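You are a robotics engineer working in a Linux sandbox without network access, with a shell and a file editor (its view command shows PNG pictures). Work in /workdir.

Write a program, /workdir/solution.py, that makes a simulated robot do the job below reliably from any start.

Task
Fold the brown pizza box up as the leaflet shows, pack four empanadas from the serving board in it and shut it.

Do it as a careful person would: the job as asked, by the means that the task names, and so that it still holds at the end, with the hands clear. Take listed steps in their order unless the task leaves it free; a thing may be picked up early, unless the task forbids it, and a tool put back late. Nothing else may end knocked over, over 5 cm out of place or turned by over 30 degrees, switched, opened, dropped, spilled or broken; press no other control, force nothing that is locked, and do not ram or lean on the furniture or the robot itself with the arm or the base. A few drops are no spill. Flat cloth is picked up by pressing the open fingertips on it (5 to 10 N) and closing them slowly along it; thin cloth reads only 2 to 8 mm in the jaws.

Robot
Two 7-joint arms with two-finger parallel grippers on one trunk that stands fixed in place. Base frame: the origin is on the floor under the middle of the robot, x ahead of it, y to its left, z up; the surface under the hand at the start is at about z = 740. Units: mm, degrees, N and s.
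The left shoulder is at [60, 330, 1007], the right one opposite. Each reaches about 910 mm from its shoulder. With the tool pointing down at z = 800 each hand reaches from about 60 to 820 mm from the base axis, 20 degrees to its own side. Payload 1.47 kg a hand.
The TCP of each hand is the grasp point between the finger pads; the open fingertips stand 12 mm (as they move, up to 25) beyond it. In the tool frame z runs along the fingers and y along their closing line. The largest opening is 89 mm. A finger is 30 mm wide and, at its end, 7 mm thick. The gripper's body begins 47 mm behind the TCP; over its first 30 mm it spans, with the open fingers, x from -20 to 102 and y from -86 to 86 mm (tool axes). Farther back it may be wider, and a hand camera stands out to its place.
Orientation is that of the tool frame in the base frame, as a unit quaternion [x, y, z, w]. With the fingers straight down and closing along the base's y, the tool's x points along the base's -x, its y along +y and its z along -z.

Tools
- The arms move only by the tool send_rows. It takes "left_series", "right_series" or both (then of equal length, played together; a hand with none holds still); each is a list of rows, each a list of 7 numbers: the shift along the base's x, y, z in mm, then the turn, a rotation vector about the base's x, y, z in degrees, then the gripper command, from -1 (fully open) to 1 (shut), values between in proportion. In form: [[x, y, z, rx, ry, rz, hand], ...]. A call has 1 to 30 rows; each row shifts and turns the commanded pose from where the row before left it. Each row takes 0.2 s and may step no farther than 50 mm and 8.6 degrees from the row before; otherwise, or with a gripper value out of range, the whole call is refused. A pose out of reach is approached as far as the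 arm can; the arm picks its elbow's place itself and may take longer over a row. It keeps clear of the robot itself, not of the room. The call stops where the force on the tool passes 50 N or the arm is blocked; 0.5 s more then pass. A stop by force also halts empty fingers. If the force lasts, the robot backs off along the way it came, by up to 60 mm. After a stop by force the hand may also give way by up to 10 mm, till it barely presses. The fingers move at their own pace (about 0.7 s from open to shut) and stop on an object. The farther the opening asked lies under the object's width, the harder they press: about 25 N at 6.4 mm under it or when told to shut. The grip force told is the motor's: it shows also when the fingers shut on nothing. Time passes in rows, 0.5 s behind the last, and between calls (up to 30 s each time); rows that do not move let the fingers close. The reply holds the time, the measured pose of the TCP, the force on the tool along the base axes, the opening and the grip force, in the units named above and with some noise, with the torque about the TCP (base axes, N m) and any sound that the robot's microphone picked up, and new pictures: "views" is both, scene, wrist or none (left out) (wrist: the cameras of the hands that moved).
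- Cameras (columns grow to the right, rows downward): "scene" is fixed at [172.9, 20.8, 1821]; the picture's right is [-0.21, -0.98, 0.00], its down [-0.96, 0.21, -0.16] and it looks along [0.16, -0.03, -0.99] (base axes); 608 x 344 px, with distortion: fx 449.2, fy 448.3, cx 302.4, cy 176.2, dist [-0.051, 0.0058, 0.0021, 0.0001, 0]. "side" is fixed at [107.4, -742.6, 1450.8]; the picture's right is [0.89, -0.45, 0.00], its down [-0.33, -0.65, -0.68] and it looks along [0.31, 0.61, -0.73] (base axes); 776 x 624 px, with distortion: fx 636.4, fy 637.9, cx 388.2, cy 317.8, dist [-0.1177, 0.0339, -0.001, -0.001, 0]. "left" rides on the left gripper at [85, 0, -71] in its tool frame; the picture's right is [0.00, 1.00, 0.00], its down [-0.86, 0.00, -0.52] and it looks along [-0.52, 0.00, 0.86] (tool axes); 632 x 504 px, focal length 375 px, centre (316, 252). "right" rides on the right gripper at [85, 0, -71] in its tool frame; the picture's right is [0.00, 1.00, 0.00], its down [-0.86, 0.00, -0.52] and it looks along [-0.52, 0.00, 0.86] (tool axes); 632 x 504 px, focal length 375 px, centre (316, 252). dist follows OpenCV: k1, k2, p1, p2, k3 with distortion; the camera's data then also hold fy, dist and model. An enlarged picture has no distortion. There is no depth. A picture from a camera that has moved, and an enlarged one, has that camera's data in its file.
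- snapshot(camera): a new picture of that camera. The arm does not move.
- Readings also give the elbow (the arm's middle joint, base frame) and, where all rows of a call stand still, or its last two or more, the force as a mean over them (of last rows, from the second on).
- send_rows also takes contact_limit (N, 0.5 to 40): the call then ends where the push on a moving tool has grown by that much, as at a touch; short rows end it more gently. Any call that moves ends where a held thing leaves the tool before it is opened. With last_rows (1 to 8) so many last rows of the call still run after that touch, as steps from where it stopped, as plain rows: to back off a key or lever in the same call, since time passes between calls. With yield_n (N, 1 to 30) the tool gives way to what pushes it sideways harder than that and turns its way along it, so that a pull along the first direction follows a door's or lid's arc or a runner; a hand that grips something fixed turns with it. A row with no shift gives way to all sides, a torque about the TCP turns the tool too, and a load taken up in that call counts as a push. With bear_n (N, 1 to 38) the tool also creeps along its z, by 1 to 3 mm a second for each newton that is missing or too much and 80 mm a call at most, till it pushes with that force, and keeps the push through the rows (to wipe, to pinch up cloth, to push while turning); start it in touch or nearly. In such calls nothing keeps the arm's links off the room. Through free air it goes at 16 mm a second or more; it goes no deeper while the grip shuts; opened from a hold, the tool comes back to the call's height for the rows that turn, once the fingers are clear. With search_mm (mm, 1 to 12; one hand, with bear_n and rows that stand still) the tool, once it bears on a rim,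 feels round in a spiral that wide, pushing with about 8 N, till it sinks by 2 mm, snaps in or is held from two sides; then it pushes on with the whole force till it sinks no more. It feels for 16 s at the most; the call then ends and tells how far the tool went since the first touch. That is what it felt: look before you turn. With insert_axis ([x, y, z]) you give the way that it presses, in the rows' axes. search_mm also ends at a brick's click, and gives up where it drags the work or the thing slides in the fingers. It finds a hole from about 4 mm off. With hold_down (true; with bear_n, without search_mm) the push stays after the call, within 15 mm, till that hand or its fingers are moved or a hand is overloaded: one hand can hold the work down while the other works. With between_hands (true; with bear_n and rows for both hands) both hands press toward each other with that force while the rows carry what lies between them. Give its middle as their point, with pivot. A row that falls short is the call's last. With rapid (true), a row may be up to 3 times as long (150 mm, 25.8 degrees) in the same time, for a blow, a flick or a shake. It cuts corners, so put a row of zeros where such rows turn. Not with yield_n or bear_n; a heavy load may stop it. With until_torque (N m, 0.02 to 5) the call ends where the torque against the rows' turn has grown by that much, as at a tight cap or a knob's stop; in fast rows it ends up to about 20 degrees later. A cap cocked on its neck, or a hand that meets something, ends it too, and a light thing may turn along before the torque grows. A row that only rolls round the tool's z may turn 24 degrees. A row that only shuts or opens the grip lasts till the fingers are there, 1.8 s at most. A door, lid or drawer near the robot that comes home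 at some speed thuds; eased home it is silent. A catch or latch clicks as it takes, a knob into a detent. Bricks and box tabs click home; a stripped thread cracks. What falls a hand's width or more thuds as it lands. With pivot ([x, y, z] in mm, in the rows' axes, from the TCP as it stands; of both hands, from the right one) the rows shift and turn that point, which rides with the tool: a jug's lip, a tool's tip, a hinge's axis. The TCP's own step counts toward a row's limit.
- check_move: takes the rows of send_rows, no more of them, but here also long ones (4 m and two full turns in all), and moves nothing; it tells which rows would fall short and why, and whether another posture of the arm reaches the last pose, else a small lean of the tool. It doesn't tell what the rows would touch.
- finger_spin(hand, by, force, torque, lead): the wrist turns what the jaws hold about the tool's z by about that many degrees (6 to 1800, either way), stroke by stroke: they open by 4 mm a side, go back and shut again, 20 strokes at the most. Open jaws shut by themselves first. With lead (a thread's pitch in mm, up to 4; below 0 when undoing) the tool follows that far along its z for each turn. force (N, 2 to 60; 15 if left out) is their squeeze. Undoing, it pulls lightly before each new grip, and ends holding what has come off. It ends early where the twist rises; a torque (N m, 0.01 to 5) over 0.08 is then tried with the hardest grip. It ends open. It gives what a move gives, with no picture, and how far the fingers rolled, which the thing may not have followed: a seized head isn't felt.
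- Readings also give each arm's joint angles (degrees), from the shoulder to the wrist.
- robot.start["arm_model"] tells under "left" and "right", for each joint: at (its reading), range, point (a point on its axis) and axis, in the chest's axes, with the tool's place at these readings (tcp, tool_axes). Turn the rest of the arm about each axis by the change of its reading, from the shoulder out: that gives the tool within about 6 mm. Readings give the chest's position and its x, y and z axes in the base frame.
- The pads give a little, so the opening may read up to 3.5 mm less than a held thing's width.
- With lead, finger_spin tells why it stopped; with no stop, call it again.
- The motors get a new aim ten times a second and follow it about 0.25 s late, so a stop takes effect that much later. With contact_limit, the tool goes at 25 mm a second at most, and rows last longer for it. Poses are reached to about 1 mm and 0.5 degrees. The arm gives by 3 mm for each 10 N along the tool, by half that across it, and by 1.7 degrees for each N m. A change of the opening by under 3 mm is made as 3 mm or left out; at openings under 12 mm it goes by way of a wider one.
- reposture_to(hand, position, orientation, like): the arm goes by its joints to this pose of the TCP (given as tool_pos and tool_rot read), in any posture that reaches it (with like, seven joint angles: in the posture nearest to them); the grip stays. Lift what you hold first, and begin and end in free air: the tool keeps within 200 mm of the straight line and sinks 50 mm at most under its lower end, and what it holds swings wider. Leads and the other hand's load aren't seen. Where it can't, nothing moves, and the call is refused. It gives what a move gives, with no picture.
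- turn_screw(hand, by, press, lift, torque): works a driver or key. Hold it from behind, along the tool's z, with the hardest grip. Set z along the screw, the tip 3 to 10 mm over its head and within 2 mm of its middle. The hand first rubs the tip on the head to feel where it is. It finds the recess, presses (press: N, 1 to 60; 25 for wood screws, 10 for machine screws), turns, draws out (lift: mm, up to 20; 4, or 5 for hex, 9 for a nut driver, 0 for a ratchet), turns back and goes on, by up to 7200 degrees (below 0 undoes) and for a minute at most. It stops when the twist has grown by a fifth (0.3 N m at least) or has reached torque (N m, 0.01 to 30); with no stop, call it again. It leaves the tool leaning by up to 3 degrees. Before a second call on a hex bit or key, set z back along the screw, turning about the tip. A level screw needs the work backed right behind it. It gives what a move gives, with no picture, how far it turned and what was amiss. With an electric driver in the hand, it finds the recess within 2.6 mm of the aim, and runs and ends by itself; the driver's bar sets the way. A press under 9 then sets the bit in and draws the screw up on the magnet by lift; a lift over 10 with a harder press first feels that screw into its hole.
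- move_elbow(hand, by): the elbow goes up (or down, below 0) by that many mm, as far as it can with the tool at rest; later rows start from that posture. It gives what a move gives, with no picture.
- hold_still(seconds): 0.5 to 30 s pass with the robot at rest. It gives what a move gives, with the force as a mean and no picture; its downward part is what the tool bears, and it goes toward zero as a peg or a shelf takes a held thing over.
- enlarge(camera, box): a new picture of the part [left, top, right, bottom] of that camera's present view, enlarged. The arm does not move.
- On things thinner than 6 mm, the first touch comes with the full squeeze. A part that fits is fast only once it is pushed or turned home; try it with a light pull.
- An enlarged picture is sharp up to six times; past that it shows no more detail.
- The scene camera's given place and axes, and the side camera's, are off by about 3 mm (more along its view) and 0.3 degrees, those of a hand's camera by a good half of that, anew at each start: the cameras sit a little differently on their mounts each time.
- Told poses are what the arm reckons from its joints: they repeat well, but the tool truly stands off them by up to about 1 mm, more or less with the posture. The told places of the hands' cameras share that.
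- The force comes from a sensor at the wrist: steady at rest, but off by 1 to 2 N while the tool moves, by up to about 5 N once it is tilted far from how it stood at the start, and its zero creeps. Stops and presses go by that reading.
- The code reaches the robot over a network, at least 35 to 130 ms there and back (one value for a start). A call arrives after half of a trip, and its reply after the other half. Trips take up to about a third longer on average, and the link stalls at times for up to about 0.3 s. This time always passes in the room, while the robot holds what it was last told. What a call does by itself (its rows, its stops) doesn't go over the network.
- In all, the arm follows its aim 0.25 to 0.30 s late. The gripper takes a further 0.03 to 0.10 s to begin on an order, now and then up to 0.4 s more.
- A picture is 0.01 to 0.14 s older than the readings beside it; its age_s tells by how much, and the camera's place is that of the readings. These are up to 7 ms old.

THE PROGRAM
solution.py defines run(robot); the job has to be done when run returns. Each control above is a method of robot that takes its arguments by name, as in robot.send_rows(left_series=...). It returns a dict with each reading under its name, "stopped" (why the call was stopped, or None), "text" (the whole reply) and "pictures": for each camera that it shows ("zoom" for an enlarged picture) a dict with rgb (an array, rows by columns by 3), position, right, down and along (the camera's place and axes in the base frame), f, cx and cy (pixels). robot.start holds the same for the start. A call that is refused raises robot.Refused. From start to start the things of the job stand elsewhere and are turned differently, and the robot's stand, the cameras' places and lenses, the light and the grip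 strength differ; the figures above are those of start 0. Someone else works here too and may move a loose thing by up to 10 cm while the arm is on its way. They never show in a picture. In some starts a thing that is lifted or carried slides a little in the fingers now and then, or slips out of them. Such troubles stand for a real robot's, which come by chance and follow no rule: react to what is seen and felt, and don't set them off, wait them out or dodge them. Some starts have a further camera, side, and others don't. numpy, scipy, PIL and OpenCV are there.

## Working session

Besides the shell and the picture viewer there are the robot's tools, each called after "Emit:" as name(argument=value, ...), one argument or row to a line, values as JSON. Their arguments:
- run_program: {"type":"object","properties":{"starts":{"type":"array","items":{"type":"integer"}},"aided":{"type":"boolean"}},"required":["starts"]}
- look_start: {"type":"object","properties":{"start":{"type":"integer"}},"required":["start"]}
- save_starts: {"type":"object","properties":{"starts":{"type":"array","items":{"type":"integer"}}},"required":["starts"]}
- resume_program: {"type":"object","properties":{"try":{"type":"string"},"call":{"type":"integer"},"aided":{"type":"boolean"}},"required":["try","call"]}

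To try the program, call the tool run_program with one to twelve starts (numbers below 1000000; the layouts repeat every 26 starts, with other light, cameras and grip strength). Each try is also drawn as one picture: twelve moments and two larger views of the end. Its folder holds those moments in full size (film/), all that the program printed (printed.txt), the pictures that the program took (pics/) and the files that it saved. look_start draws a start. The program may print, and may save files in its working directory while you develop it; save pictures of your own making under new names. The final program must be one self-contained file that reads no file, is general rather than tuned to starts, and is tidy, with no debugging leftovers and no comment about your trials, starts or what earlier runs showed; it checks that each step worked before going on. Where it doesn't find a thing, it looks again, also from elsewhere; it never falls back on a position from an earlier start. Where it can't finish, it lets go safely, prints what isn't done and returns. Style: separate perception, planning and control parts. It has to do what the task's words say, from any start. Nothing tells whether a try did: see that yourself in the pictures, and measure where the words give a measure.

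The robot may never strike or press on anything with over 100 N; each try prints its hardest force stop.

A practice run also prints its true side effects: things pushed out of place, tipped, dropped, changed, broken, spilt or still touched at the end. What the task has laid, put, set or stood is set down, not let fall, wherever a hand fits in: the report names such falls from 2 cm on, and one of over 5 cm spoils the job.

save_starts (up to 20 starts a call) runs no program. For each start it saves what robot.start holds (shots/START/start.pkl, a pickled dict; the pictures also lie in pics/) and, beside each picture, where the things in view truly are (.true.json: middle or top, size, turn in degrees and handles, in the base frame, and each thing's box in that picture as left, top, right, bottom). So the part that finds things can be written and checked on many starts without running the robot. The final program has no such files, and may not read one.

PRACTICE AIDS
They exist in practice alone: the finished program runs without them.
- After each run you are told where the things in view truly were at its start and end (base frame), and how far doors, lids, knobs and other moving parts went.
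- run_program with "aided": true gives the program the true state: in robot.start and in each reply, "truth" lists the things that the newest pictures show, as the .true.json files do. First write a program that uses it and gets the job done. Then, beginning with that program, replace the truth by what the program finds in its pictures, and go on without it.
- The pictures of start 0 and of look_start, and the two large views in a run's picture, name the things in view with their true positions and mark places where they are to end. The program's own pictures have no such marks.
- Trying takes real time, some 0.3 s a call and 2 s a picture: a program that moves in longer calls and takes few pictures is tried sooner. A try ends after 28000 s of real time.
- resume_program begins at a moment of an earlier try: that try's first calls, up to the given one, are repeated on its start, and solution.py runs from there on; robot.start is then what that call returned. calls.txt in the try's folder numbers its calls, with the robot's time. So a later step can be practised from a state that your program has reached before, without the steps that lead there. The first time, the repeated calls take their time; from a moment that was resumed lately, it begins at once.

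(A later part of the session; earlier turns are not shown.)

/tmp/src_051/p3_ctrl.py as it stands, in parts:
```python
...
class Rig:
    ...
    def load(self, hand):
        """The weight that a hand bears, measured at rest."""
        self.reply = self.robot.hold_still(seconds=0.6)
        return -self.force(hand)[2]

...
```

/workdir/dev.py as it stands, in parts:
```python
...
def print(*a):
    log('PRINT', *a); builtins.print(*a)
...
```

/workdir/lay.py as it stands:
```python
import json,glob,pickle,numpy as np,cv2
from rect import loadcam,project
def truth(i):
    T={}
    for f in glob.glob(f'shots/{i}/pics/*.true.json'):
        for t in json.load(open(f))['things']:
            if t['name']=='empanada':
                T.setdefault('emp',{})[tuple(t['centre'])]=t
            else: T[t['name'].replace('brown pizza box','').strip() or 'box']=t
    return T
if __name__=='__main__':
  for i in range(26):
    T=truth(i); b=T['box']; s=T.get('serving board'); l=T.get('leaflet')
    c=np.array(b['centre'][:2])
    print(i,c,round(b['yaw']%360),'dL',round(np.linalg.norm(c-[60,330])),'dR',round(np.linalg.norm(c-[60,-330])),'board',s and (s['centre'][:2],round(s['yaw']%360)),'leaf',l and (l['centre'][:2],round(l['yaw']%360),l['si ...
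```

```bash
cd /workdir && cat fl.sh lg.sh pk.sh; ls runs | tail -30; ls runs/051_start63; grep -n -i "cut short\|Trouble\|STOP" runs/051_start63/log.txt | head; grep -n -i "cut short\|Trouble\|STOP" runs/051_start56/log.txt | head; grep -n -i "cut short\|Trouble\|STOP" runs/051_start77/log.txt | head -20
```

```text
#!/bin/bash
# fl.sh RUN STEPWORD NLINES : compact log from a step on
awk -v w="STEP.*$2" '$0 ~ w {p=1} p' runs/$1/log.txt | grep -v -E "lift_edge|travel|approach|hold<|let_go|release" | sed -E -e 's/ t[0-9]+ send/ /' -e 's/[nf]be=[0-9]+ ?//g' -e 's/<[a-z_]*//g' -e 's/STOP stopped in row ([0-9]+).*held thing.*/LEFT\1/' -e 's/ TRUE/ T/' -e 's/ o0.0//' | cut -c1-${W:-150} | head -${3:-30}
#!/bin/bash
# lg.sh RUN FROM TO : log lines between calls, without travels
awk -v a=$2 -v b=$3 '{n=($1 ~ /^[0-9]+$/)?$1:n} n>=a && n<=b' runs/$1/log.txt | grep -vE "travel<|approach<.*F\[-?[01] -?[01] -?[01]\]" | sed -E -e 's/ t[0-9]+ send/ /' -e 's/ TRUE/ T/' -e "${4:-s/x/x/}" | cut -c1-${W:-200}
#!/bin/bash
awk -v w="STEP packing empanada $2" '$0 ~ w {p=1} p' runs/$1/log.txt | grep -v -E "reposture|travel|let_go| look box" | sed -E -e 's/ t[0-9]+ send/ /' -e 's/ survey box(\([^)]*\)).*/ survey\1/' -e 's/STOP stopped in row ([0-9]+).*as was a.*/TOUCH\1/' -e 's/STOP stopped in row ([0-9]+).*held thing.*/LEFT\1/' -e 's/<[a-z_A-Z]*//g' | cut -c1-100 | head -$3
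046_start7
046_start8
046_start9
047_start3
048_start19
048_start2
048_start20
048_start21
048_start22
048_start23
048_start29
048_start31
048_start32
048_start35
048_start51
048_start7
049_start20
050_start20
051_start52
051_start53
051_start54
051_start56
051_start59
051_start60
051_start62
051_start63
051_start64
051_start65
051_start76
051_start77
calls.txt
film
film.png
fits.pkl
log.txt
pics
printed.txt
solution.py
states.pkl
99:97 t185 send*7 release<fold_side |l [-59 -24 64] F[1 0 -0] o88.8 STOP stopped in row 6 (left hand): the held thing left the tool; the commanded pose is now the measured one
226:222 t426 send*7 release<unhold<place |r [4 64 56] F[-0 0 -0] o88.8 STOP stopped in row 5 (right hand): the held thing left the tool; the commanded pose is now the measured one
306:301 t586 send*21 fold_wing |l [6 -10 9] F[1 1 2] o90.0 |r [154 226 154] F[-2 1 -0] o41.2 g25.8 STOP stopped in row 20 (left hand): the force on the tool passed its limit at 83 N (the readings are from after the stop); the commanded pose is now the me
307:PRINT Trouble with folding the lid's near wing: a move was cut short: stopped in row 20 (left hand): the force on the tool passed its limit at 83 N (the readings are from after the stop); the commanded pose is now the measured one
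308:302 t589 send*11 let_go |l [7 -11 7] F[1 -0 2] o89.2 |r [172 276 274] F[0 -0 1] o54.8 TEXT stops so far: 1, the hardest at 83 N 
309:303 t591 send*7 release<let_go |l [12 -22 151] F[0 0 0] o88.8 TEXT stops so far: 1, the hardest at 83 N 
311:305 t594 send*1 travel<survey |r [175 283 280] F[1 -0 1] o88.8 TEXT stops so far: 1, the hardest at 83 N 
315:309 t600 send*1 travel<approach<slide<plac |l [-99 -400 422] F[0 -0 0] o30.0 TEXT stops so far: 1, the hardest at 83 N 
318:312 t603 send*4 approach<slide<place |l [14 -78 95] F[0 -0 0] o30.0 TEXT stops so far: 1, the hardest at 83 N 
319:313 t607 send*14 approach<slide<place |l [14 -78 29] F[0 -0 0] o30.0 TEXT stops so far: 1, the hardest at 83 N 
91:89 t166 send*23 fold_side |l [-71 -20 3] F[1 0 3] o88.8 |r [75 47 19] F[3 -1 11] o0.0 q7! STOP stopped in row 1 (right hand): the force on the tool passed its limit at 63 N (the readings are from after the stop); the commanded pose is now the me
92:PRINT Trouble with folding the near side up: a move was cut short: stopped in row 1 (right hand): the force on the tool passed its limit at 63 N (the readings are from after the stop); the commanded pose is now the measured one
93:90 t169 send*11 let_go |l [-71 -20 3] F[1 -0 4] o88.8 |r [73 47 21] F[-1 -1 6] o12.5 q7! STOP OUT OF REACH clock: 168.9
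98:PRINT Trouble drawing the right hand back: a move was cut short: out of reach
99:91 t171 send*7 release<let_go |l [-67 -30 145] F[0 0 -0] o88.8 TEXT stops so far: 1, the hardest at 63 N 
101:93 t176 send*1 travel<survey |r [72 47 34] F[-1 -2 2] o88.8 q7! TEXT stops so far: 1, the hardest at 63 N 
107:99 t187 send*4 approach<hold<fold_ears |l [-1 -60 76] F[0 1 1] o88.8 TEXT stops so far: 1, the hardest at 63 N 
108:100 t190 send*14 approach<hold<fold_ears |l [-1 -60 10] F[0 1 1] o88.8 TEXT stops so far: 1, the hardest at 63 N 
109:101 t192 send*7 hold<fold_ears |l [-1 -60 5] F[0 -0 12] o89.3 TEXT stops so far: 1, the hardest at 63 N 
110:102 t193 send*2 hold<fold_ears |l [-0 -60 5] F[1 -3 22] o89.3 TEXT stops so far: 1, the hardest at 63 N 
119:117 t222 send*7 release<fold_side |l [-62 -26 63] F[1 0 -0] o88.9 STOP stopped in row 6 (left hand): the held thing left the tool; the commanded pose is now the measured one
199:196 t377 send*4 travel<fold_ears |l [178 -99 153] F[1 0 0] o0.0 STOP OUT OF REACH clock: 377.1
204:PRINT Trouble with folding the front ears in: a move was cut short: out of reach
205:197 t379 send*11 let_go |l [177 -100 164] F[0 0 -0] o14.1 STOP OUT OF REACH clock: 379.0
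210:PRINT Trouble drawing the left hand back: a move was cut short: out of reach
227:213 t410 send*4 travel<fold_ears |l [178 -97 153] F[0 1 0] o0.0 STOP OUT OF REACH clock: 409.9
232:PRINT Trouble with folding the front ears in: a move was cut short: out of reach
233:214 t412 send*11 let_go |l [178 -97 154] F[0 0 -0] o14.1 STOP OUT OF REACH clock: 411.8
238:PRINT Trouble drawing the left hand back: a move was cut short: out of reach
242:217 t416 repo reposture<travel<survey |l [178 -98 168] F[0 0 0] o88.9 STOP stopped (left hand): the arm was blocked (arm near the other arm); the commanded pose is now the measured one
244:PRINT Trouble with folding the front ears in: a move was cut short: stopped (left hand): the arm was blocked (arm near the other arm); the commanded pose is now the measured one
245:218 t419 send*11 let_go |l [177 -98 307] F[0 0 -0] o88.9 TEXT stops so far: 1 
246:219 t422 send*11 let_go |r [0 86 276] F[0 -0 -0] o88.9 TEXT stops so far: 1 
252:226 t433 send*3 approach<hold<fold_ears |r [0 68 77] F[-0 -1 -0] o88.9 TEXT stops so far: 1 
253:227 t436 send*14 approach<hold<fold_ears |r [-0 68 11] F[-0 -1 0] o88.9 TEXT stops so far: 1 
254:228 t438 send*7 hold<fold_ears |r [-1 68 7] F[7 -4 34] o89.1 TEXT stops so far: 1 
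256:230 t442 send*1 travel<fold_ears |l [-86 -401 422] F[0 1 -0] o0.0 TEXT stops so far: 1 
259:232 t448 send*4 travel<fold_ears |l [178 -96 153] F[-0 1 0] o0.0 STOP OUT OF REACH clock: 447.9
264:PRINT Trouble with folding the front ears in: a move was cut short: out of reach
265:233 t450 send*11 let_go |l [178 -97 171] F[0 0 -0] o14.1 STOP OUT OF REACH clock: 450.0
```

```bash
cd /workdir && cat dev.py; cat h_grip2.py
```

```text
# ================= DEV WRAPPER =================
import sys, time, pickle, zlib, base64, traceback, builtins
STATE = None; STOP_AFTER = None; HOOK = None
np.set_printoptions(suppress=True, linewidth=250)
def log(*a):
    with open('log.txt', 'a') as f: f.write(' '.join(map(str, a)) + '\n')
def print(*a):
    log('PRINT', *a); builtins.print(*a)
TN = {'near side': 'right side', 'far side': 'left side', 'near front ear': 'right front ear', 'far front ear': 'left front ear',
      'near back ear': 'right back ear', 'far back ear': 'left back ear', 'near wing': 'right lid wing', 'far wing': 'left lid wing', 'flap': 'lid flap'}
SH = {'near side': 'ns', 'far side': 'fs', 'near front ear': 'nfe', 'far front ear': 'ffe', 'near back ear': 'nbe', 'far back ear': 'fbe', 'near wing': 'nw', 'far wing': 'fw',
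      'flap': 'flap', 'front wall': 'front', 'wall top': 'top', 'inner wall': 'inner', 'back wall': 'bw', 'lid': 'lid'}
def r1(v, n=0): return '[' + ' '.join('%.*f' % (n, x) for x in v) + ']'
class Proxy:
    def __init__(s, robot, n=0):
        s.r = robot; s.n = n; s.start = robot.start; s.Refused = robot.Refused; s.truth = {}; s.last = []; s.job = None; s.note(robot.start); s.t0 = time.time()
    def note(s, rep):
        s.fresh = {}
        for t in rep.get('truth') or []:
            if t['name'] == 'empanada': s.fresh.setdefault('emp', []).append(t)
            else: s.fresh[t['name'].replace('brown pizza box', '').strip() or 'box'] = t
        s.truth.update(s.fresh)
    def angles(s):
        return ' '.join('%s=%.0f' % (SH[k], s.fresh[TN.get(k, k)]['now']) for k in SH if k not in s.job.locked and TN.get(k, k) in s.fresh and abs(s.fresh[TN.get(k, k)].get('now') or 0) > 1.5)
    def __getattr__(s, name):
        def call(**k):
            where = '<'.join('%s' % f.name for f in reversed(traceback.extract_stack()[:-1]) if f.name not in ('move', 'call', 'run', 'carry_out', '<module>', '<listcomp>') and 'solution' in f.filename)
            where = '<'.join(dict.fromkeys(where.split('<')))[:26]
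            try: rep = getattr(s.r, name)(**k)
            except s.Refused as e:
                log('REFUSED', name, where, e); raise
            s.n += 1; s.note(rep)
            if name in ('snapshot', 'enlarge'): return rep
            hands = [h for h in HANDS if h + '_series' in k or k.get('hand') == h] or ['left']
            out = '%d t%.0f %s %s' % (s.n, rep['clock'], name[:4] + ('*%d' % len(k[hands[0] + '_series']) if name == 'send_rows' else ''), where)
            box = s.job.box
            for h in HANDS:
                if h in hands or h in s.job.rig.holding and abs(rep[h + '_ft_force'][2] - 30) > 5:
                    p = np.array(rep[h + '_tool_pos']) - s.job.rig.offsets[h]; R = Rotation.from_quat(rep[h + '_tool_rot']).as_matrix(); F = np.array(rep[h + '_ft_force'])
                    tip = p + R[:, 2] * tip_length(rep[h + '_opening'])
                    if box: tip, F = box.to_local(tip), F @ box.axes
                    out += ' |%s %s F%s o%.1f' % (h[0], r1(tip), r1(F), rep[h + '_opening']) + (' g%.1f' % rep[h + '_gripper_force'] if 1 < rep[h + '_gripper_force'] and rep[h + '_opening'] > 14 else '') + (' z%.2f' % F[2] if name == 'hold_still' else '')
                    q = np.array(rep[h + '_joint angles']); a = s.job.rig.arms[h]; m = np.minimum(q - a.low, a.high - q)
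                    if m.min() < 4: out += ' q%d!' % (m.argmin() + 1)
            heard = re.findall('heard:.*', rep['text'])
            extra = rep['stopped'] or ('OUT OF REACH ' + rep['text'][:200] if 'out of reach' in rep['text'] else '')
            odd = [l for l in rep['text'].split('\n') if l.strip() and not re.match(r'(left|right)_|clock|chest|heard|truth|stopped|.*joints allow a turn', l)]
            if odd and not extra and name == 'send_rows' and 'bear_n' not in k: out += ' TEXT ' + ' / '.join(odd)[:160]
            now = s.angles().split(); new = [a for a in now if a not in s.last]; s.last = now
            log(out, *new, *heard, ('STOP ' + extra[:150]) if extra else '')
            return rep
        return call
HOLDERS = {'FRONT_HOLDER': FRONT_HOLDER, 'BACK_EAR_HOLDER': BACK_EAR_HOLDER, 'LID_HOLDER': LID_HOLDER}
class DevJob(Job):
    states = {}; fits = []
    def report(s, tag):
        P = s.rig.robot; b = s.box
        if b is None: return
        n = P.n
        if P.truth and (b['back wall'] + b['lid'] > 5 or 3 < b['front wall'] < 85): P.snapshot(camera='side' if 'side' in P.start.get('pictures', {}) or STATE else 'scene')
        out = '  %d %s box(%.1f %.1f %.1f) ' % (n, tag, b['x'], b['y'], b['yaw']) + ' '.join('%s=%.0f' % (SH[k], b[k]) for k in SH if abs(b[k]) > 1.5 and k not in s.locked)
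        t = P.fresh.get('box')
        if t and abs(P.truth.get('lid', {}).get('now') or 0) < 45:
            out += ' TRUE(%.1f %.1f %.1f)' % (*t['centre'][:2], t['yaw'] % 360)
        log(out, '|| ' + P.angles() if P.fresh else '')
        s.fits.append((n, tag, dict(b.values), dict(s.eyes.mounts), dict(s.rig.offsets))); pickle.dump(s.fits, open('fits.pkl', 'wb'))
    def survey(s, *a, **k):
        try: return Job.survey(s, *a, **k)
        finally: s.report('survey'); s.save()
    def look(s, *a, **k):
        try: return Job.look(s, *a, **k)
        finally: s.report('look')
    def calibrate(s):
        Job.calibrate(s); s.report('calib'); log('  mounts', {k: r1(v, 2) for k, v in s.eyes.mounts.items()}, r1(s.rig.offsets['left'], 2)); s.save()
    def slide(s, movers, goal):
        log('  SLIDE to', goal['x'], goal['y'], goal['yaw']); Job.slide(s, movers, goal)
    def save(s):
        if s.box is None or s.room is None: return
        st = dict(offsets=s.rig.offsets, box=s.box.values, mounts=s.eyes.mounts, lights=s.eyes.lights, locked=s.locked, room=s.room.__dict__, step=getattr(s, 'now', None), n=s.rig.robot.n,
                  told={h: tuple(p) for h, p in s.rig.told.items()}, holding={h: tuple(p) for h, p in s.rig.holding.items()}, holder=next((k for k, v in HOLDERS.items() if v is s.holder), None))
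        s.states[st['n']] = base64.b64encode(zlib.compress(pickle.dumps(st))).decode(); pickle.dump(s.states, open('states.pkl', 'wb'))
    def load(s, st):
        s.rig.offsets.update(st['offsets']); s.box = Box(st['box']); s.eyes.mounts = st['mounts']; s.eyes.lights = st.get('lights') or {k: (v, 80.) for k, v in st['tints'].items()}; s.locked = st['locked']; s.room = Room.__new__(Room); s.room.__dict__ = st['room']
        s.rig.told = {h: Pose(*p) for h, p in st['told'].items()}; s.rig.holding = {h: Pose(*p) for h, p in st['holding'].items()}; s.holder = HOLDERS.get(st['holder'])
        s.rig.robot.n = st['n']; s.skip = st['step']
    def steps(s):
        steps = Job.steps(s); names = [t.name for t in steps]
        if STOP_AFTER: steps = steps[:1 + [STOP_AFTER in n for n in names].index(True)]
        if getattr(s, 'skip', None):
            steps = steps[names.index(s.skip.replace('four empanadas', 'empanada 1')):]
            if not s.rig.holding: s.survey()
            if steps[0].done(): steps = steps[1:]
        return steps
    def carry_out(s, step):
        s.now = step.name; log('STEP', step.name, 'call', s.rig.robot.n, 'wall %.0f' % (time.time() - s.rig.robot.t0))
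        return Job.carry_out(s, step)
def run(robot):
    P = Proxy(robot); job = P.job = DevJob(P)
    if STATE: job.load(pickle.loads(zlib.decompress(base64.b64decode(STATE))))
    try: HOOK(job) if HOOK else job.run()
    except Exception:
        print(traceback.format_exc()[-900:])

def grip_test(job, last):
    rig = job.rig; job.survey(); rng = np.random.default_rng(int(last[1] * 10))
    loose = sorted(job.sort_empanadas()[1], key=lambda e: e.foot[0])
    for e, plan in zip(loose, [(45.4, 42.7)] * 3 + [last]):
        e, az = job.measure_empanada(e)
        at = lambda h, o: tips_at(e.foot + h * W, tool_down(az), 46).opened(o)
        rig.move(left=[at(45, 62)]); rig.move(left=[at(4, 62)], step=5, contact_limit=2.5)
        out = []
        for rep in range(30):
            t = ''
            for o in plan:
                r = rig.reply = rig.robot.r.send_rows(left_series=[[0, 0, 0, 0, 0, 0, 1 - 2 * o / OPEN]])
                t += '%.1f/%.1f%s>' % (r['left_opening'], r['left_gripper_force'], 'L' if r['stopped'] else '')
            out.append(t[:-1])
            rig.sync('left'); rig.grip('left', 62)
            if r['left_opening'] < plan[1] + 0.7 and r['left_gripper_force'] < 2.5: break
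            p = at(4 + rng.uniform(-1, 1), 62); p = p._replace(rotation=turned(W, rng.uniform(-3, 3)) @ p.rotation)
            rig.move(left=[p.moved(p.rotation[:, 1] * rng.uniform(-2, 2) + p.rotation[:, 0] * rng.uniform(-4, 4))])
        log('G', plan, ' '.join(out))
        rig.move(left=[at(130, 62)])
def HOOK(job):
    x, y = job.rig.robot.truth['box']['centre'][:2] if 'box' in job.rig.robot.truth else (0, 0)
    if (round(x), round(y)) == (390, -146): return grip_test(job, (45.0, 42.7))
    if (round(x), round(y)) == (370, -91): return grip_test(job, (45.4, 43.2))
    job.run()
```

```bash
cd /workdir && ./lg.sh 051_start63 284 302; echo; ./lg.sh 051_start56 70 93; echo; ./lg.sh 051_start77 170 198
```

```text
  285 survey box(390.6 -191.2 188.2) nbe=85 fbe=85 fw=89 bw=28 lid=18 
STEP folding the lid's near wing call 285 wall 1756
288 *8 fold_wing |r [146 262 168] F[1 0 1] o39.6 
  289 look box(389.9 -191.8 188.2) nbe=85 fbe=85 fw=89 bw=32 lid=14 
290 *5 fold_wing |r [146 207 113] F[1 -0 1] o39.6 
291 *4 fold_wing |r [146 207 114] F[1 -2 1] o2.8 
292 *18 fold_wing |r [97 191 131] F[4 1 0] o3.2 
293 *8 fold_wing |r [126 188 135] F[-2 1 1] o2.8 
294 *8 fold_wing |r [126 242 191] F[0 0 1] o25.2 
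295 *16 fold_wing |r [164 238 159] F[1 0 1] o34.0 
  296 look box(391.7 -191.5 188.5) nbe=85 fbe=85 nw=66 fw=88 bw=33 lid=13 
297 *4 fold_wing |r [164 193 114] F[1 0 1] o34.0 
298 *10 fold_wing |r [121 187 120] F[4 -0 0] o31.2 
299 *4 fold_wing |r [105 190 120] F[1 1 1] o39.6 g5.7 
300 *4 fold_wing |r [105 195 111] F[-2 -2 2] o39.2 g25.0 
301 *21 fold_wing |l [6 -10 9] F[1 1 2] o90.0 |r [154 226 154] F[-2 1 -0] o41.2 g25.8 STOP stopped in row 20 (left hand): the force on the tool passed its limit at 83 N (the readings are from after th
PRINT Trouble with folding the lid's near wing: a move was cut short: stopped in row 20 (left hand): the force on the tool passed its limit at 83 N (the readings are from after the stop); the commande
302 *11 let_go |l [7 -11 7] F[1 -0 2] o89.2 |r [172 276 274] F[0 -0 1] o54.8 TEXT stops so far: 1, the hardest at 83 N 

72 *7 hold<fold_side |l [-68 -21 3] F[0 -0 10] o89.3 
73 *2 hold<fold_side |l [-68 -21 2] F[-0 -1 18] o89.3 
74 *7 hold<fold_side |l [-68 -20 2] F[1 -6 30] o89.3 
  77 look box(453.5 -165.9 194.3) ns=2 fs=89 ffe=-38 fbe=-36 
78 *4 lift_edge<fold_side |r [192 10 4] F[-0 -0 0] o0.0 
79 *13 lift_edge<fold_side |r [186 10 1] F[13 -2 8] o0.0 
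80 *2 lift_edge<fold_side |r [185 11 1] F[9 -1 -0] o0.0 
81 *2 lift_edge<fold_side |r [184 12 1] F[12 2 0] o0.0 
82 *1 lift_edge<fold_side |r [184 12 1] F[14 2 2] o0.0 
83 *12 lift_edge<fold_side |r [161 12 41] F[12 5 11] o0.0 
84 *16 fold_side |r [91 47 37] F[1 -2 3] o0.0 q7! 
85 *4 fold_side |r [84 47 29] F[6 -2 15] o0.0 q7! 
86 *3 fold_side |r [79 47 20] F[0 -1 10] o0.0 q7! 
87 *2 fold_side |r [78 47 19] F[3 -1 17] o0.0 q7! 
88 *2 fold_side |r [78 47 17] F[14 -1 38] o0.0 q7! 
89 *23 fold_side |l [-71 -20 3] F[1 0 3] o88.8 |r [75 47 19] F[3 -1 11] o0.0 q7! STOP stopped in row 1 (right hand): the force on the tool passed its limit at 63 N (the readings are from after the sto
PRINT Trouble with folding the near side up: a move was cut short: stopped in row 1 (right hand): the force on the tool passed its limit at 63 N (the readings are from after the stop); the commanded p
90 *11 let_go |l [-71 -20 3] F[1 -0 4] o88.8 |r [73 47 21] F[-1 -1 6] o12.5 q7! STOP OUT OF REACH clock: 168.9
left_tool_pos: [516.6, -130.0, 754.8]
left_tool_rot: [0.992, 0.13, 0.006, 0.004]
left_ft_force: [-1.2, -0.1, 3.9]
left_torqu
PRINT Trouble drawing the right hand back: a move was cut short: out of reach
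91 *7 release<let_go |l [-67 -30 145] F[0 0 -0] o88.8 TEXT stops so far: 1, the hardest at 63 N 

  171 look box(390.1 -343.6 201.0) ns=84 fs=83 nfe=-41 ffe=-32 nbe=84 fbe=84 
  176 look box(390.7 -344.5 200.7) ns=84 fs=83 nfe=-39 ffe=-31 nbe=84 fbe=85 
179 *6 slide<place |l [-1 -137 4] F[1 -4 10] o0.0 |r [0 199 4] F[4 -2 14] o0.0 
180 *27 slide<place |l [-27 -280 4] F[1 6 15] o0.0 |r [115 18 3] F[-3 5 12] o0.0 
181 *9 slide<place |l [6 -164 130] F[-0 1 0] o0.0 |r [36 170 133] F[-0 -0 0] o0.0 
  187 survey box(316.0 -226.5 180.4) ns=83 fs=83 nfe=-38 ffe=-31 nbe=84 fbe=84 
  189 look box(315.8 -225.0 180.4) ns=83 fs=83 nfe=-38 ffe=-32 nbe=84 fbe=85 
192 *7 hold<fold_ears |r [-1 68 7] F[4 -2 29] o89.1 
193 *7 hold<fold_ears |r [-0 68 7] F[2 6 29] o89.1 
left_tool_pos: [137.9, -126.1, 917.1]
left_tool_rot: [-0.262, 0.965, 0.002, 0.0]
left_ft_force: [-0.5, -0.2, 0.1]
left_torqu
PRINT Trouble with folding the front ears in: a move was cut short: out of reach
197 *11 let_go |l [177 -100 164] F[0 0 -0] o14.1 STOP OUT OF REACH clock: 379.0
left_tool_pos: [138.7, -125.5, 929.2]
left_tool_rot: [-0.262, 0.965, 0.001, 0.001]
left_ft_force: [-0.3, -0.3, -0.1]
left_to
PRINT Trouble drawing the left hand back: a move was cut short: out of reach
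198 *7 release<let_go |r [1 67 137] F[-0 -0 0] o88.9 
```

```bash
cd /workdir && sed -n 195,202p runs/051_start77/calls.txt | cut -c1-300; grep -n "SLIDE\|survey box" runs/051_start77/log.txt | head -30 | cut -c1-120; echo; for r in runs/051_* runs/048_*; do echo $r $(grep -c "q7!" $r/log.txt) $(grep -o "q[1-7]!" $r/log.txt | sort | uniq -c | tr '\n' ' ') $(grep "q[1-7]!" $r/log.txt | awk '{print $4}' | sort | uniq -c | tr '\n' ' '); done; python3 -c "
import pickle
s=pickle.load(open('shots/0/start.pkl','rb'))
print(s['arm_model']['right']['range'])"
```

```text
195 375.4 s reposture_to
196 377.1 s send_rows
197 379.0 s send_rows
198 381.0 s send_rows
199 382.5 s send_rows
200 386.9 s reposture_to
201 388.3 s send_rows
202 390.4 s reposture_to
4:  4 survey box(386.8 -225.0 193.3)  
5:  SLIDE to 330.0 -230.0 180.0
23:  23 survey box(333.6 -233.5 183.4)  
67:  66 survey box(334.9 -233.7 183.0) fs=90 ffe=-40 fbe=-40 
69:  SLIDE to 420.0 -220.0 180.0
87:  85 survey box(429.2 -220.1 179.9) fs=90 ffe=-32 fbe=-40 
124:  123 survey box(434.0 -223.9 181.2) ns=89 fs=90 nfe=-41 ffe=-22 nbe=-39 fbe=-40 
126:  SLIDE to 390.0 -330.0 200.0
144:  142 survey box(389.8 -342.3 200.4) ns=88 fs=90 nfe=-40 ffe=-31 nbe=-39 fbe=-39 
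165:  163 survey box(389.1 -344.0 200.5) ns=84 fs=83 nfe=-40 ffe=-31 nbe=84 fbe=85 
170:  168 survey box(390.5 -343.9 200.7) ns=84 fs=83 nfe=-40 ffe=-31 nbe=84 fbe=84 
171:  SLIDE to 320.0 -230.0 180.0
189:  187 survey box(316.0 -226.5 180.4) ns=83 fs=83 nfe=-38 ffe=-31 nbe=84 fbe=84 
217:  204 survey box(315.8 -225.9 180.3) ns=83 fs=83 nfe=-32 ffe=-31 nbe=84 fbe=85 
243:  217 survey box(316.2 -224.3 180.3) ns=82 fs=83 nfe=-32 ffe=-32 nbe=84 fbe=85 
249:  223 survey box(315.6 -224.7 180.3) ns=83 fs=83 nfe=-31 ffe=-31 nbe=84 fbe=85 
275:  239 survey box(316.2 -223.8 180.2) ns=83 fs=83 nfe=-32 ffe=-31 nbe=84 fbe=85 
301:  255 survey box(316.2 -222.4 180.2) ns=83 fs=83 nfe=-31 ffe=-31 nbe=83 fbe=85 

runs/051_start52 0
runs/051_start53 0
runs/051_start54 0
runs/051_start56 8 8 q7! 6 fold_side 1 let_go 1 travel<survey
runs/051_start59 0
runs/051_start60 0
runs/051_start62 0
runs/051_start63 0
runs/051_start64 4 4 q7! 4 fold_side
runs/051_start65 0
runs/051_start76 0
runs/051_start77 6 10 q4! 6 q7! 1 approach<slide<place 10 lift_edge<fold_side 2 reposture<travel<approach< 2 slide<place 1 travel<survey<place
runs/048_start19 4 4 q7! 4 fold_side<HOOK
runs/048_start2 0
runs/048_start20 8 8 q7! 1 approach<hold<fold_ears<HO 1 approach<slide<place<HOOK 3 slide<place<HOOK 1 travel<approach<hold<fold_ 1 travel<approach<slide<plac 1 travel<survey<place<HOOK
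runs/048_start21 0
runs/048_start22 0
runs/048_start23 4 4 q7! 4 fold_side<HOOK
runs/048_start29 3 3 q7! 1 slide<place<HOOK 1 travel<approach<hold<fold_ 1 travel<approach<slide<plac
runs/048_start31 0
runs/048_start32 0
runs/048_start35 0
runs/048_start51 8 2 q4! 8 q7! 1 approach<slide<place<HOOK 2 fold_side<HOOK 2 lift_edge<fold_side<HOOK 2 slide<place<HOOK 1 travel<approach<hold<fold_ 1 travel<approach<slide<plac 1 travel<survey<place<HOOK
runs/048_start7 0
[[-175.0, 175.0], [-116.0, 118.0], [-175.0, 175.0], [-3.0, 181.0], [-175.0, 175.0], [-95.0, 178.0], [-175.0, 175.0]]
```

```bash
cd /workdir && for r in runs/051_* ; do echo $r; grep "fold_wing" $r/log.txt | grep -A3 -E "send\*(4|5) fold_wing \|r \[-?16[0-9] " | grep -v "^--" | sed -E -e 's/ t[0-9]+ send/ /' -e 's/fold_wing \|r //' | cut -c1-50 | awk '{printf "%s | ", $0; if (NR%4==0) print ""}'; done | cut -c1-190; cat dry.py | head -120
```

```text
runs/051_start52
268 *4 [-164 197 109] F[-1 1 -1] o34.0  | 269 *10 [-123 192 114] F[-4 0 -2] o30.8  | 270 *4 [-108 194 113] F[-5 0 -2] o28.4  | 271 *4 [-107 202 105] F[-4 1 -0] o6.4  | 
runs/051_start53
280 *4 [-164 193 116] F[-0 0 1] o34.5  | 281 *10 [-122 188 120] F[-4 -0 0] o31.3  | 282 *4 [-108 189 119] F[-4 -0 0] o28.7  | 283 *4 [-107 197 111] F[-1 1 2] o6.7  | 
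299 *4 [164 196 113] F[-0 0 0] o33.6  | 300 *10 [122 191 118] F[3 -0 -1] o33.6  | 301 *4 [107 192 118] F[4 -0 1] o29.3 g3.2  | 302 *4 [106 201 110] F[-0 1 1] o6.4  | 
runs/051_start54
246 *4 [-164 194 112] F[-1 -0 -1] o34.0  | 247 *10 [-121 189 116] F[-4 -1 -2] o31.2  | 248 *4 [-108 191 116] F[-5 0 -0] o28.5 g1.1  | 249 *4 [-107 199 108] F[-4 1 0] o6.0  | 
265 *4 [164 197 110] F[-1 -0 -0] o34.0  | 266 *10 [122 191 116] F[3 -1 -1] o31.2  | 267 *4 [108 193 115] F[3 -1 -0] o28.5  | 268 *4 [106 201 107] F[-2 1 1] o6.8  | 
runs/051_start56
253 *4 [-164 198 111] F[0 -1 0] o34.1 TEXT stops s | 254 *10 [-122 193 116] F[-3 -1 -1] o30.7 TEXT stop | 255 *4 [-107 194 116] F[-4 -1 -1] o28.8 g1.5 TEXT  | 256 *4 [-107 202 108] F[-2 1 0]
272 *4 [164 198 110] F[0 -1 0] o34.1 TEXT stops so | 273 *10 [122 193 115] F[3 -1 -1] o31.2 TEXT stops  | 274 *4 [107 194 115] F[1 -1 -1] o28.8 g1.6 STOP st | 275 *1 [107 195 114] F[2 0 1] o
runs/051_start59
246 *4 [-165 195 111] F[-0 1 -1] o33.8  | 247 *10 [-122 190 117] F[-3 1 -1] o31.3  | 248 *4 [-109 191 116] F[-5 1 -1] o28.8 g1.5  | 249 *4 [-107 199 108] F[-2 2 0] o6.5  | 
265 *4 [164 194 113] F[-0 1 -1] o33.8  | 266 *10 [122 189 118] F[2 1 -1] o31.3  | 267 *4 [107 190 118] F[4 1 -1] o28.8  | 268 *4 [106 198 110] F[1 2 -0] o6.8  | 
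runs/051_start60
233 *4 [-164 196 112] F[1 -0 1] o34.1  | 234 *10 [-120 191 117] F[-2 -0 0] o31.2  | 235 *4 [-107 193 116] F[-6 1 1] o29.1 g2.0  | 236 *4 [-107 201 109] F[-5 2 2] o6.8  | 
252 *4 [164 198 111] F[1 -0 0] o34.1  | 253 *10 [122 193 116] F[3 -1 -2] o30.7  | 254 *4 [107 194 116] F[4 0 -0] o28.1  | 255 *4 [107 203 107] F[3 0 -0] o6.0  | 
runs/051_start62
302 *4 [-165 194 115] F[1 -0 1] o34.0  | 303 *10 [-122 189 119] F[-3 -0 0] o30.8  | 304 *4 [-108 189 118] F[-3 -1 -1] o28.8 g2.0  | 305 *4 [-107 198 110] F[-1 0 1] o6.8  | 
321 *4 [164 199 111] F[1 0 1] o33.7  | 322 *10 [121 194 117] F[5 -0 0] o33.7  | 323 *4 [106 194 116] F[5 -0 1] o29.2 g1.2  | 324 *4 [105 202 107] F[0 1 2] o6.8  | 
runs/051_start63
278 *4 [-166 193 115] F[-2 1 2] o34.0  | 279 *10 [-123 187 119] F[-5 0 1] o31.2  | 280 *4 [-109 189 119] F[-5 1 2] o28.4  | 281 *4 [-107 197 111] F[-2 3 3] o6.4  | 
297 *4 [164 193 114] F[1 0 1] o34.0  | 298 *10 [121 187 120] F[4 -0 0] o31.2  | 299 *4 [105 190 120] F[1 1 1] o39.6 g5.7  | 300 *4 [105 195 111] F[-2 -2 2] o39.2 g25.0  | 
334 *4 [165 204 101] F[1 0 1] o34.0 TEXT stops so  | 335 *10 [122 199 107] F[4 -0 1] o31.2 TEXT stops s | 336 *4 [107 200 106] F[4 -0 1] o28.4 TEXT stops so | 337 *4 [107 208 97] F[2 1 2] o6
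runs/051_start64
238 *4 [-164 193 114] F[0 -0 1] o34.0  | 239 *10 [-122 187 119] F[-3 -0 -0] o30.8  | 240 *4 [-107 189 118] F[-4 -0 1] o28.3  | 241 *4 [-106 197 111] F[-1 1 2] o6.9  | 
257 *4 [164 198 112] F[-1 -1 0] o34.0  | 258 *10 [122 192 116] F[3 -1 -1] o30.8  | 259 *4 [107 194 115] F[4 -1 0] o28.3  | 260 *4 [106 202 107] F[2 -1 0] o6.4  | 
runs/051_start65
273 *4 [-165 192 114] F[-0 0 0] o34.0  | 274 *10 [-122 187 119] F[-3 -0 -1] o31.2  | 275 *4 [-108 188 119] F[-4 -0 0] o28.4  | 276 *4 [-107 196 111] F[-3 0 1] o6.4  | 
292 *4 [164 194 113] F[-0 0 0] o34.0  | 293 *10 [121 189 118] F[3 0 -0] o30.8  | 294 *4 [107 190 117] F[5 0 -0] o28.8 g1.4  | 295 *4 [106 199 109] F[4 1 1] o6.8  | 
runs/051_start76
300 *4 [-164 193 114] F[0 -0 -0] o33.9  | 301 *10 [-126 191 121] F[-8 2 1] o31.2  | 302 *4 [-107 191 119] F[-3 0 -0] o29.1  | 303 *4 [-107 200 110] F[-1 2 0] o5.6  | 
319 *4 [164 197 112] F[0 -1 0] o34.4  | 320 *10 [123 191 117] F[4 -1 -1] o31.2  | 321 *4 [107 192 117] F[5 -1 -1] o28.8  | 322 *4 [106 200 109] F[2 -2 -0] o6.7  | 
runs/051_start77
import sys,pickle,glob,time
exec(''.join(open(f).read() for f in sorted(glob.glob('src/p*.py'))))
from lay import truth
def true_pose(T):
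    b=T['box']; return dict(x=b['centre'][0],y=b['centre'][1],yaw=b['yaw']%360)
def seed_ik(arm,pose,q):
    q=q.copy(); free=[0,1,3,4,5,6]; w=np.array([1/300]*3+[1]*3)
    for _ in range(30):
        p,R,J=arm.forward(q); e=w*np.r_[pose.position-p,np.radians(to_rotvec(pose.rotation@R.T))]
        if np.abs(e).max()<2e-3: return q
        J=w[:,None]*J[:,free]; d=np.degrees(J.T@np.linalg.solve(J@J.T+1e-4*np.eye(6),e)); q[free]+=d*min(1,20/np.abs(d).max())
def chain(arm,q):
    rot,shift,P=np.eye(3),np.zeros(3),[]
    for p,a,d in zip(arm.points,arm.axes,q-arm.at):
        P.append(rot@p+shift); t=turned(a,d); rot,shift=rot@t,shift+rot@(p-t@p)
    tcp=rot@arm.tcp+shift; R=rot@arm.tool
    L=[P[1]-[0,0,200],P[1],P[2],P[3],P[4],P[6],tcp-100*R[:,2]]
    return np.concatenate([np.linspace(a,b,8) for a,b in zip(L,L[1:])])
def hand_cloud(pose):
    f=pose.opening/2; t=tip_length(pose.opening); b=45+0.4*pose.opening
    P=[(x,s*(f+y),z) for s in(-1,1) for x in(-12,12) for y,z in((4,t),(8,t-25),(14,t-48))]+[(0,s*b,z) for s in(-1,1) for z in(-50,-80)]+[(x,y,z) for x,y,z in((100,0,-60),(100,0,-90),(60,0,-70),(-60,0,-110),(-35,0,-90),(0,0,-60))]+[(40*cos(a),50*sin(a),z) for a in range(0,360,45) for z in(-110,-150)]
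    return pose.position+np.array(P)@pose.rotation.T
class Fake:
    class Refused(Exception): pass
    def __init__(s,start):
        s.start=start; s.arms={h:Arm(start,h) for h in HANDS}; s.q={h:np.array(start[h+'_joint angles'],float) for h in HANDS}
        s.pose={h:Pose(np.array(start[h+'_tool_pos']),Rotation.from_quat(start[h+'_tool_rot']).as_matrix(),88.9) for h in HANDS}; s.t=0; s.worst={}; s.tag=''; s.calls=0
    def note(s,k,v):
        if v<s.worst.get(k,(1e9,))[0]: s.worst[k]=(round(float(v)),s.tag)
    def check(s,jump=''):
        for h in HANDS:
            a=s.arms[h]; s.note('joint',min((s.q[h]-a.low).min(),(a.high-s.q[h]).min()))
            s.note('room',s.job.room.clearance(hand_points(s.pose[h])).min() if s.job.room else 999)
            s.note('reach',a.reach_margin(s.pose[h].position,s.pose[h].rotation[:,2])); s.note('q5sing',abs(sin(s.q[h][5]))*57)
        A,B=(chain(s.arms[h],s.q[h]) for h in HANDS); s.note('arms'+jump,np.linalg.norm(A[:,None]-B,axis=2).min())
        A,B=(hand_cloud(s.pose[h]) for h in HANDS); s.note('hands'+jump,np.linalg.norm(A[:,None]-B,axis=2).min())
        if jump and s.job.box:
            R=s.job.box.place(RIM_PANEL,RIM); s.note('jumpbox',np.linalg.norm(hand_cloud(s.pose[s.jh])[:,None]-R,axis=2).min())
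    def reply(s,**k):
        r=dict(stopped=None,text='heard: click, click',clock=s.t); s.calls+=1
        for h in HANDS:
            p=s.pose[h]; r.update({h+'_tool_pos':p.position,h+'_tool_rot':Rotation.from_matrix(p.rotation).as_quat(),h+'_opening':max(p.opening,3 if h=='right' else 9),h+'_gripper_force':3.5*(p.opening<44.2),h+'_ft_force':[0,0,30.*('bear_n' in k)]})
        return r
    def send_rows(s,left_series=None,right_series=None,**k):
        ser={h:v for h,v in(('left',left_series),('right',right_series)) if v}; n=len(next(iter(ser.values()))); assert n<=30 and all(len(v)==n for v in ser.values())
        for i in range(n):
            dt=0.2
            for h,v in ser.items():
                r=np.array(v[i]); assert np.linalg.norm(r[:3])<=50 and np.linalg.norm(r[3:6])<=8.6
                p=s.pose[h]; s.pose[h]=Pose(p.position+r[:3],from_rotvec(r[3:6])@p.rotation,(1-r[6])/2*OPEN); q=seed_ik(s.arms[h],s.pose[h],s.q[h])
                if q is None: s.note('NOIK '+h,0)
                else: s.q[h]=q
                if 'contact_limit' in k: dt=max(dt,np.linalg.norm(r[:3])/25)
            s.t+=dt; s.check()
        s.t+=0.7; return s.reply(**k)
    def hold_still(s,seconds): s.t+=seconds; return s.reply()
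    def reposture_to(s,hand,position,orientation,like):
        q0=s.q[hand]; s.jh=hand
        for f in np.linspace(0.05,1,20):
            s.q[hand]=q0+f*(np.array(like)-q0); p,R,_=s.arms[hand].forward(s.q[hand]); s.pose[hand]=Pose(p,R,s.pose[hand].opening); s.check('J')
        s.t+=3; return s.reply()
def room_of(i,start,box):
    vs=[View(c,start['pictures'][c]) for c in('left','right','scene','side')]
    for v in vs[2:]: v.paper=v.paper&False; v.wood=v.wood&False; v.pastry=v.pastry*0
    vs[0].paper=vs[0].paper&False
    r=Room(vs,box); T=truth(i); E=np.array([e['centre'] for e in T['emp'].values()]); c=E.mean(0); d=np.linalg.svd(E-c)[2][0]; n=np.cross(W,d); g=table_grid(4)-c
    r.gap=np.hypot(np.maximum(0,np.abs(g@d)-158),np.maximum(0,np.abs(g@n)-73)); return r
class DryJob(Job):
    def survey(s,unsure=()):
        x=float(np.clip(s.box['x']+20,400,500))
        for h in HANDS:
            if h not in s.rig.holding: s.rig.travel(h,lookout(h,x))
        s.room=s.ROOM
    def look(s,hand,unsure=()): s.rig.robot.t+=0.3
    def calibrate(s):
        for hand,poses in CALIBRATION_POSES.items():
            home=s.rig.told[hand]
            for p in poses: s.travel(hand,p)
            s.rig.travel(hand,home)
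        s.eyes.mounts={1:1}
    def lift_edge(s,hand,pusher,out,*a,**k):
        s.force=lambda h:15*out; Job.lift_edge(s,hand,pusher,out,*a,**k); del s.force
    def slide(s,m,goal):
        s.moves.append('%s>(%d,%d,%d)'%(s.rig.robot.tag.split()[-1] if 0 else s.st[:6],goal['x'],goal['y'],goal['yaw'])); t=s.rig.robot.tag; s.rig.robot.tag='slide '+s.st; Job.slide(s,m,goal); s.rig.robot.tag=t
    def place(s,st):
        s.st=st; Job.place(s,st); b=s.box; m=Placer(s.rig.arms,s.room).margin(np.array([[b['x'],b['y'],b['yaw']]]),STATIONS[st])[0]
        if m<0: s.moves.append('[%s %d]'%(st,m))
    def carry_out(s,step):
        s.rig.robot.tag=step.name.replace('folding ','').replace('the ',''); return Job.carry_out(s,step)
    def sort_empanadas(s): return s.packed,s.loose
    def measure_empanada(s,e):
        s.room=type('R',(),dict(clearance=s.ROOM.leaflet_clearance,leaflet_clearance=s.ROOM.leaflet_clearance)); s.e=e
        az=grasp_azimuth(s.rig.arms['left'],s.room,e); s.rig.travel('left',tips_at(e.foot+135*W,tool_down(az),OPEN)); return e,az,None
    def carry(s,f,az,slot):
        Job.carry(s,f,az,slot); s.packed[slot]=s.e; s.loose=[o for o in s.loose if o is not s.e]
for i in map(int,sys.argv[1:]) if len(sys.argv)>1 else range(26):
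    start=pickle.load(open(f'shots/{i}/start.pkl','rb')); T=truth(i); f=Fake(start); j=DryJob(f); f.job=j; j.moves=[]
    j.box=Box(true_pose(T)); j.ROOM=room_of(i,start,j.box); j.packed={}; j.loose=[Empanada(np.array([*e['centre'][:2],752.]),e['yaw'],1) for e in T['emp'].values()]
    out=[]; _p=print; print=lambda *a:out.append(' '.join(map(str,a))); j.run(); print=_p
    lim={'joint':8,'room':5,'reach':-8,'arms':125,'armsJ':125,'hands':22,'handsJ':30,'jumpbox':25,'q5sing':12}
    print(i,'foot %d'%j.ROOM.foot[1] if j.ROOM.foot else 'NOFOOT','t=%d'%f.t,f.calls,' '.join(j.moves),{k:v for k,v in f.worst.items() if v[0]<lim.get(k,1)},out[:-1][:2] if 'Not' in out[-1] else '',flush=True)
```

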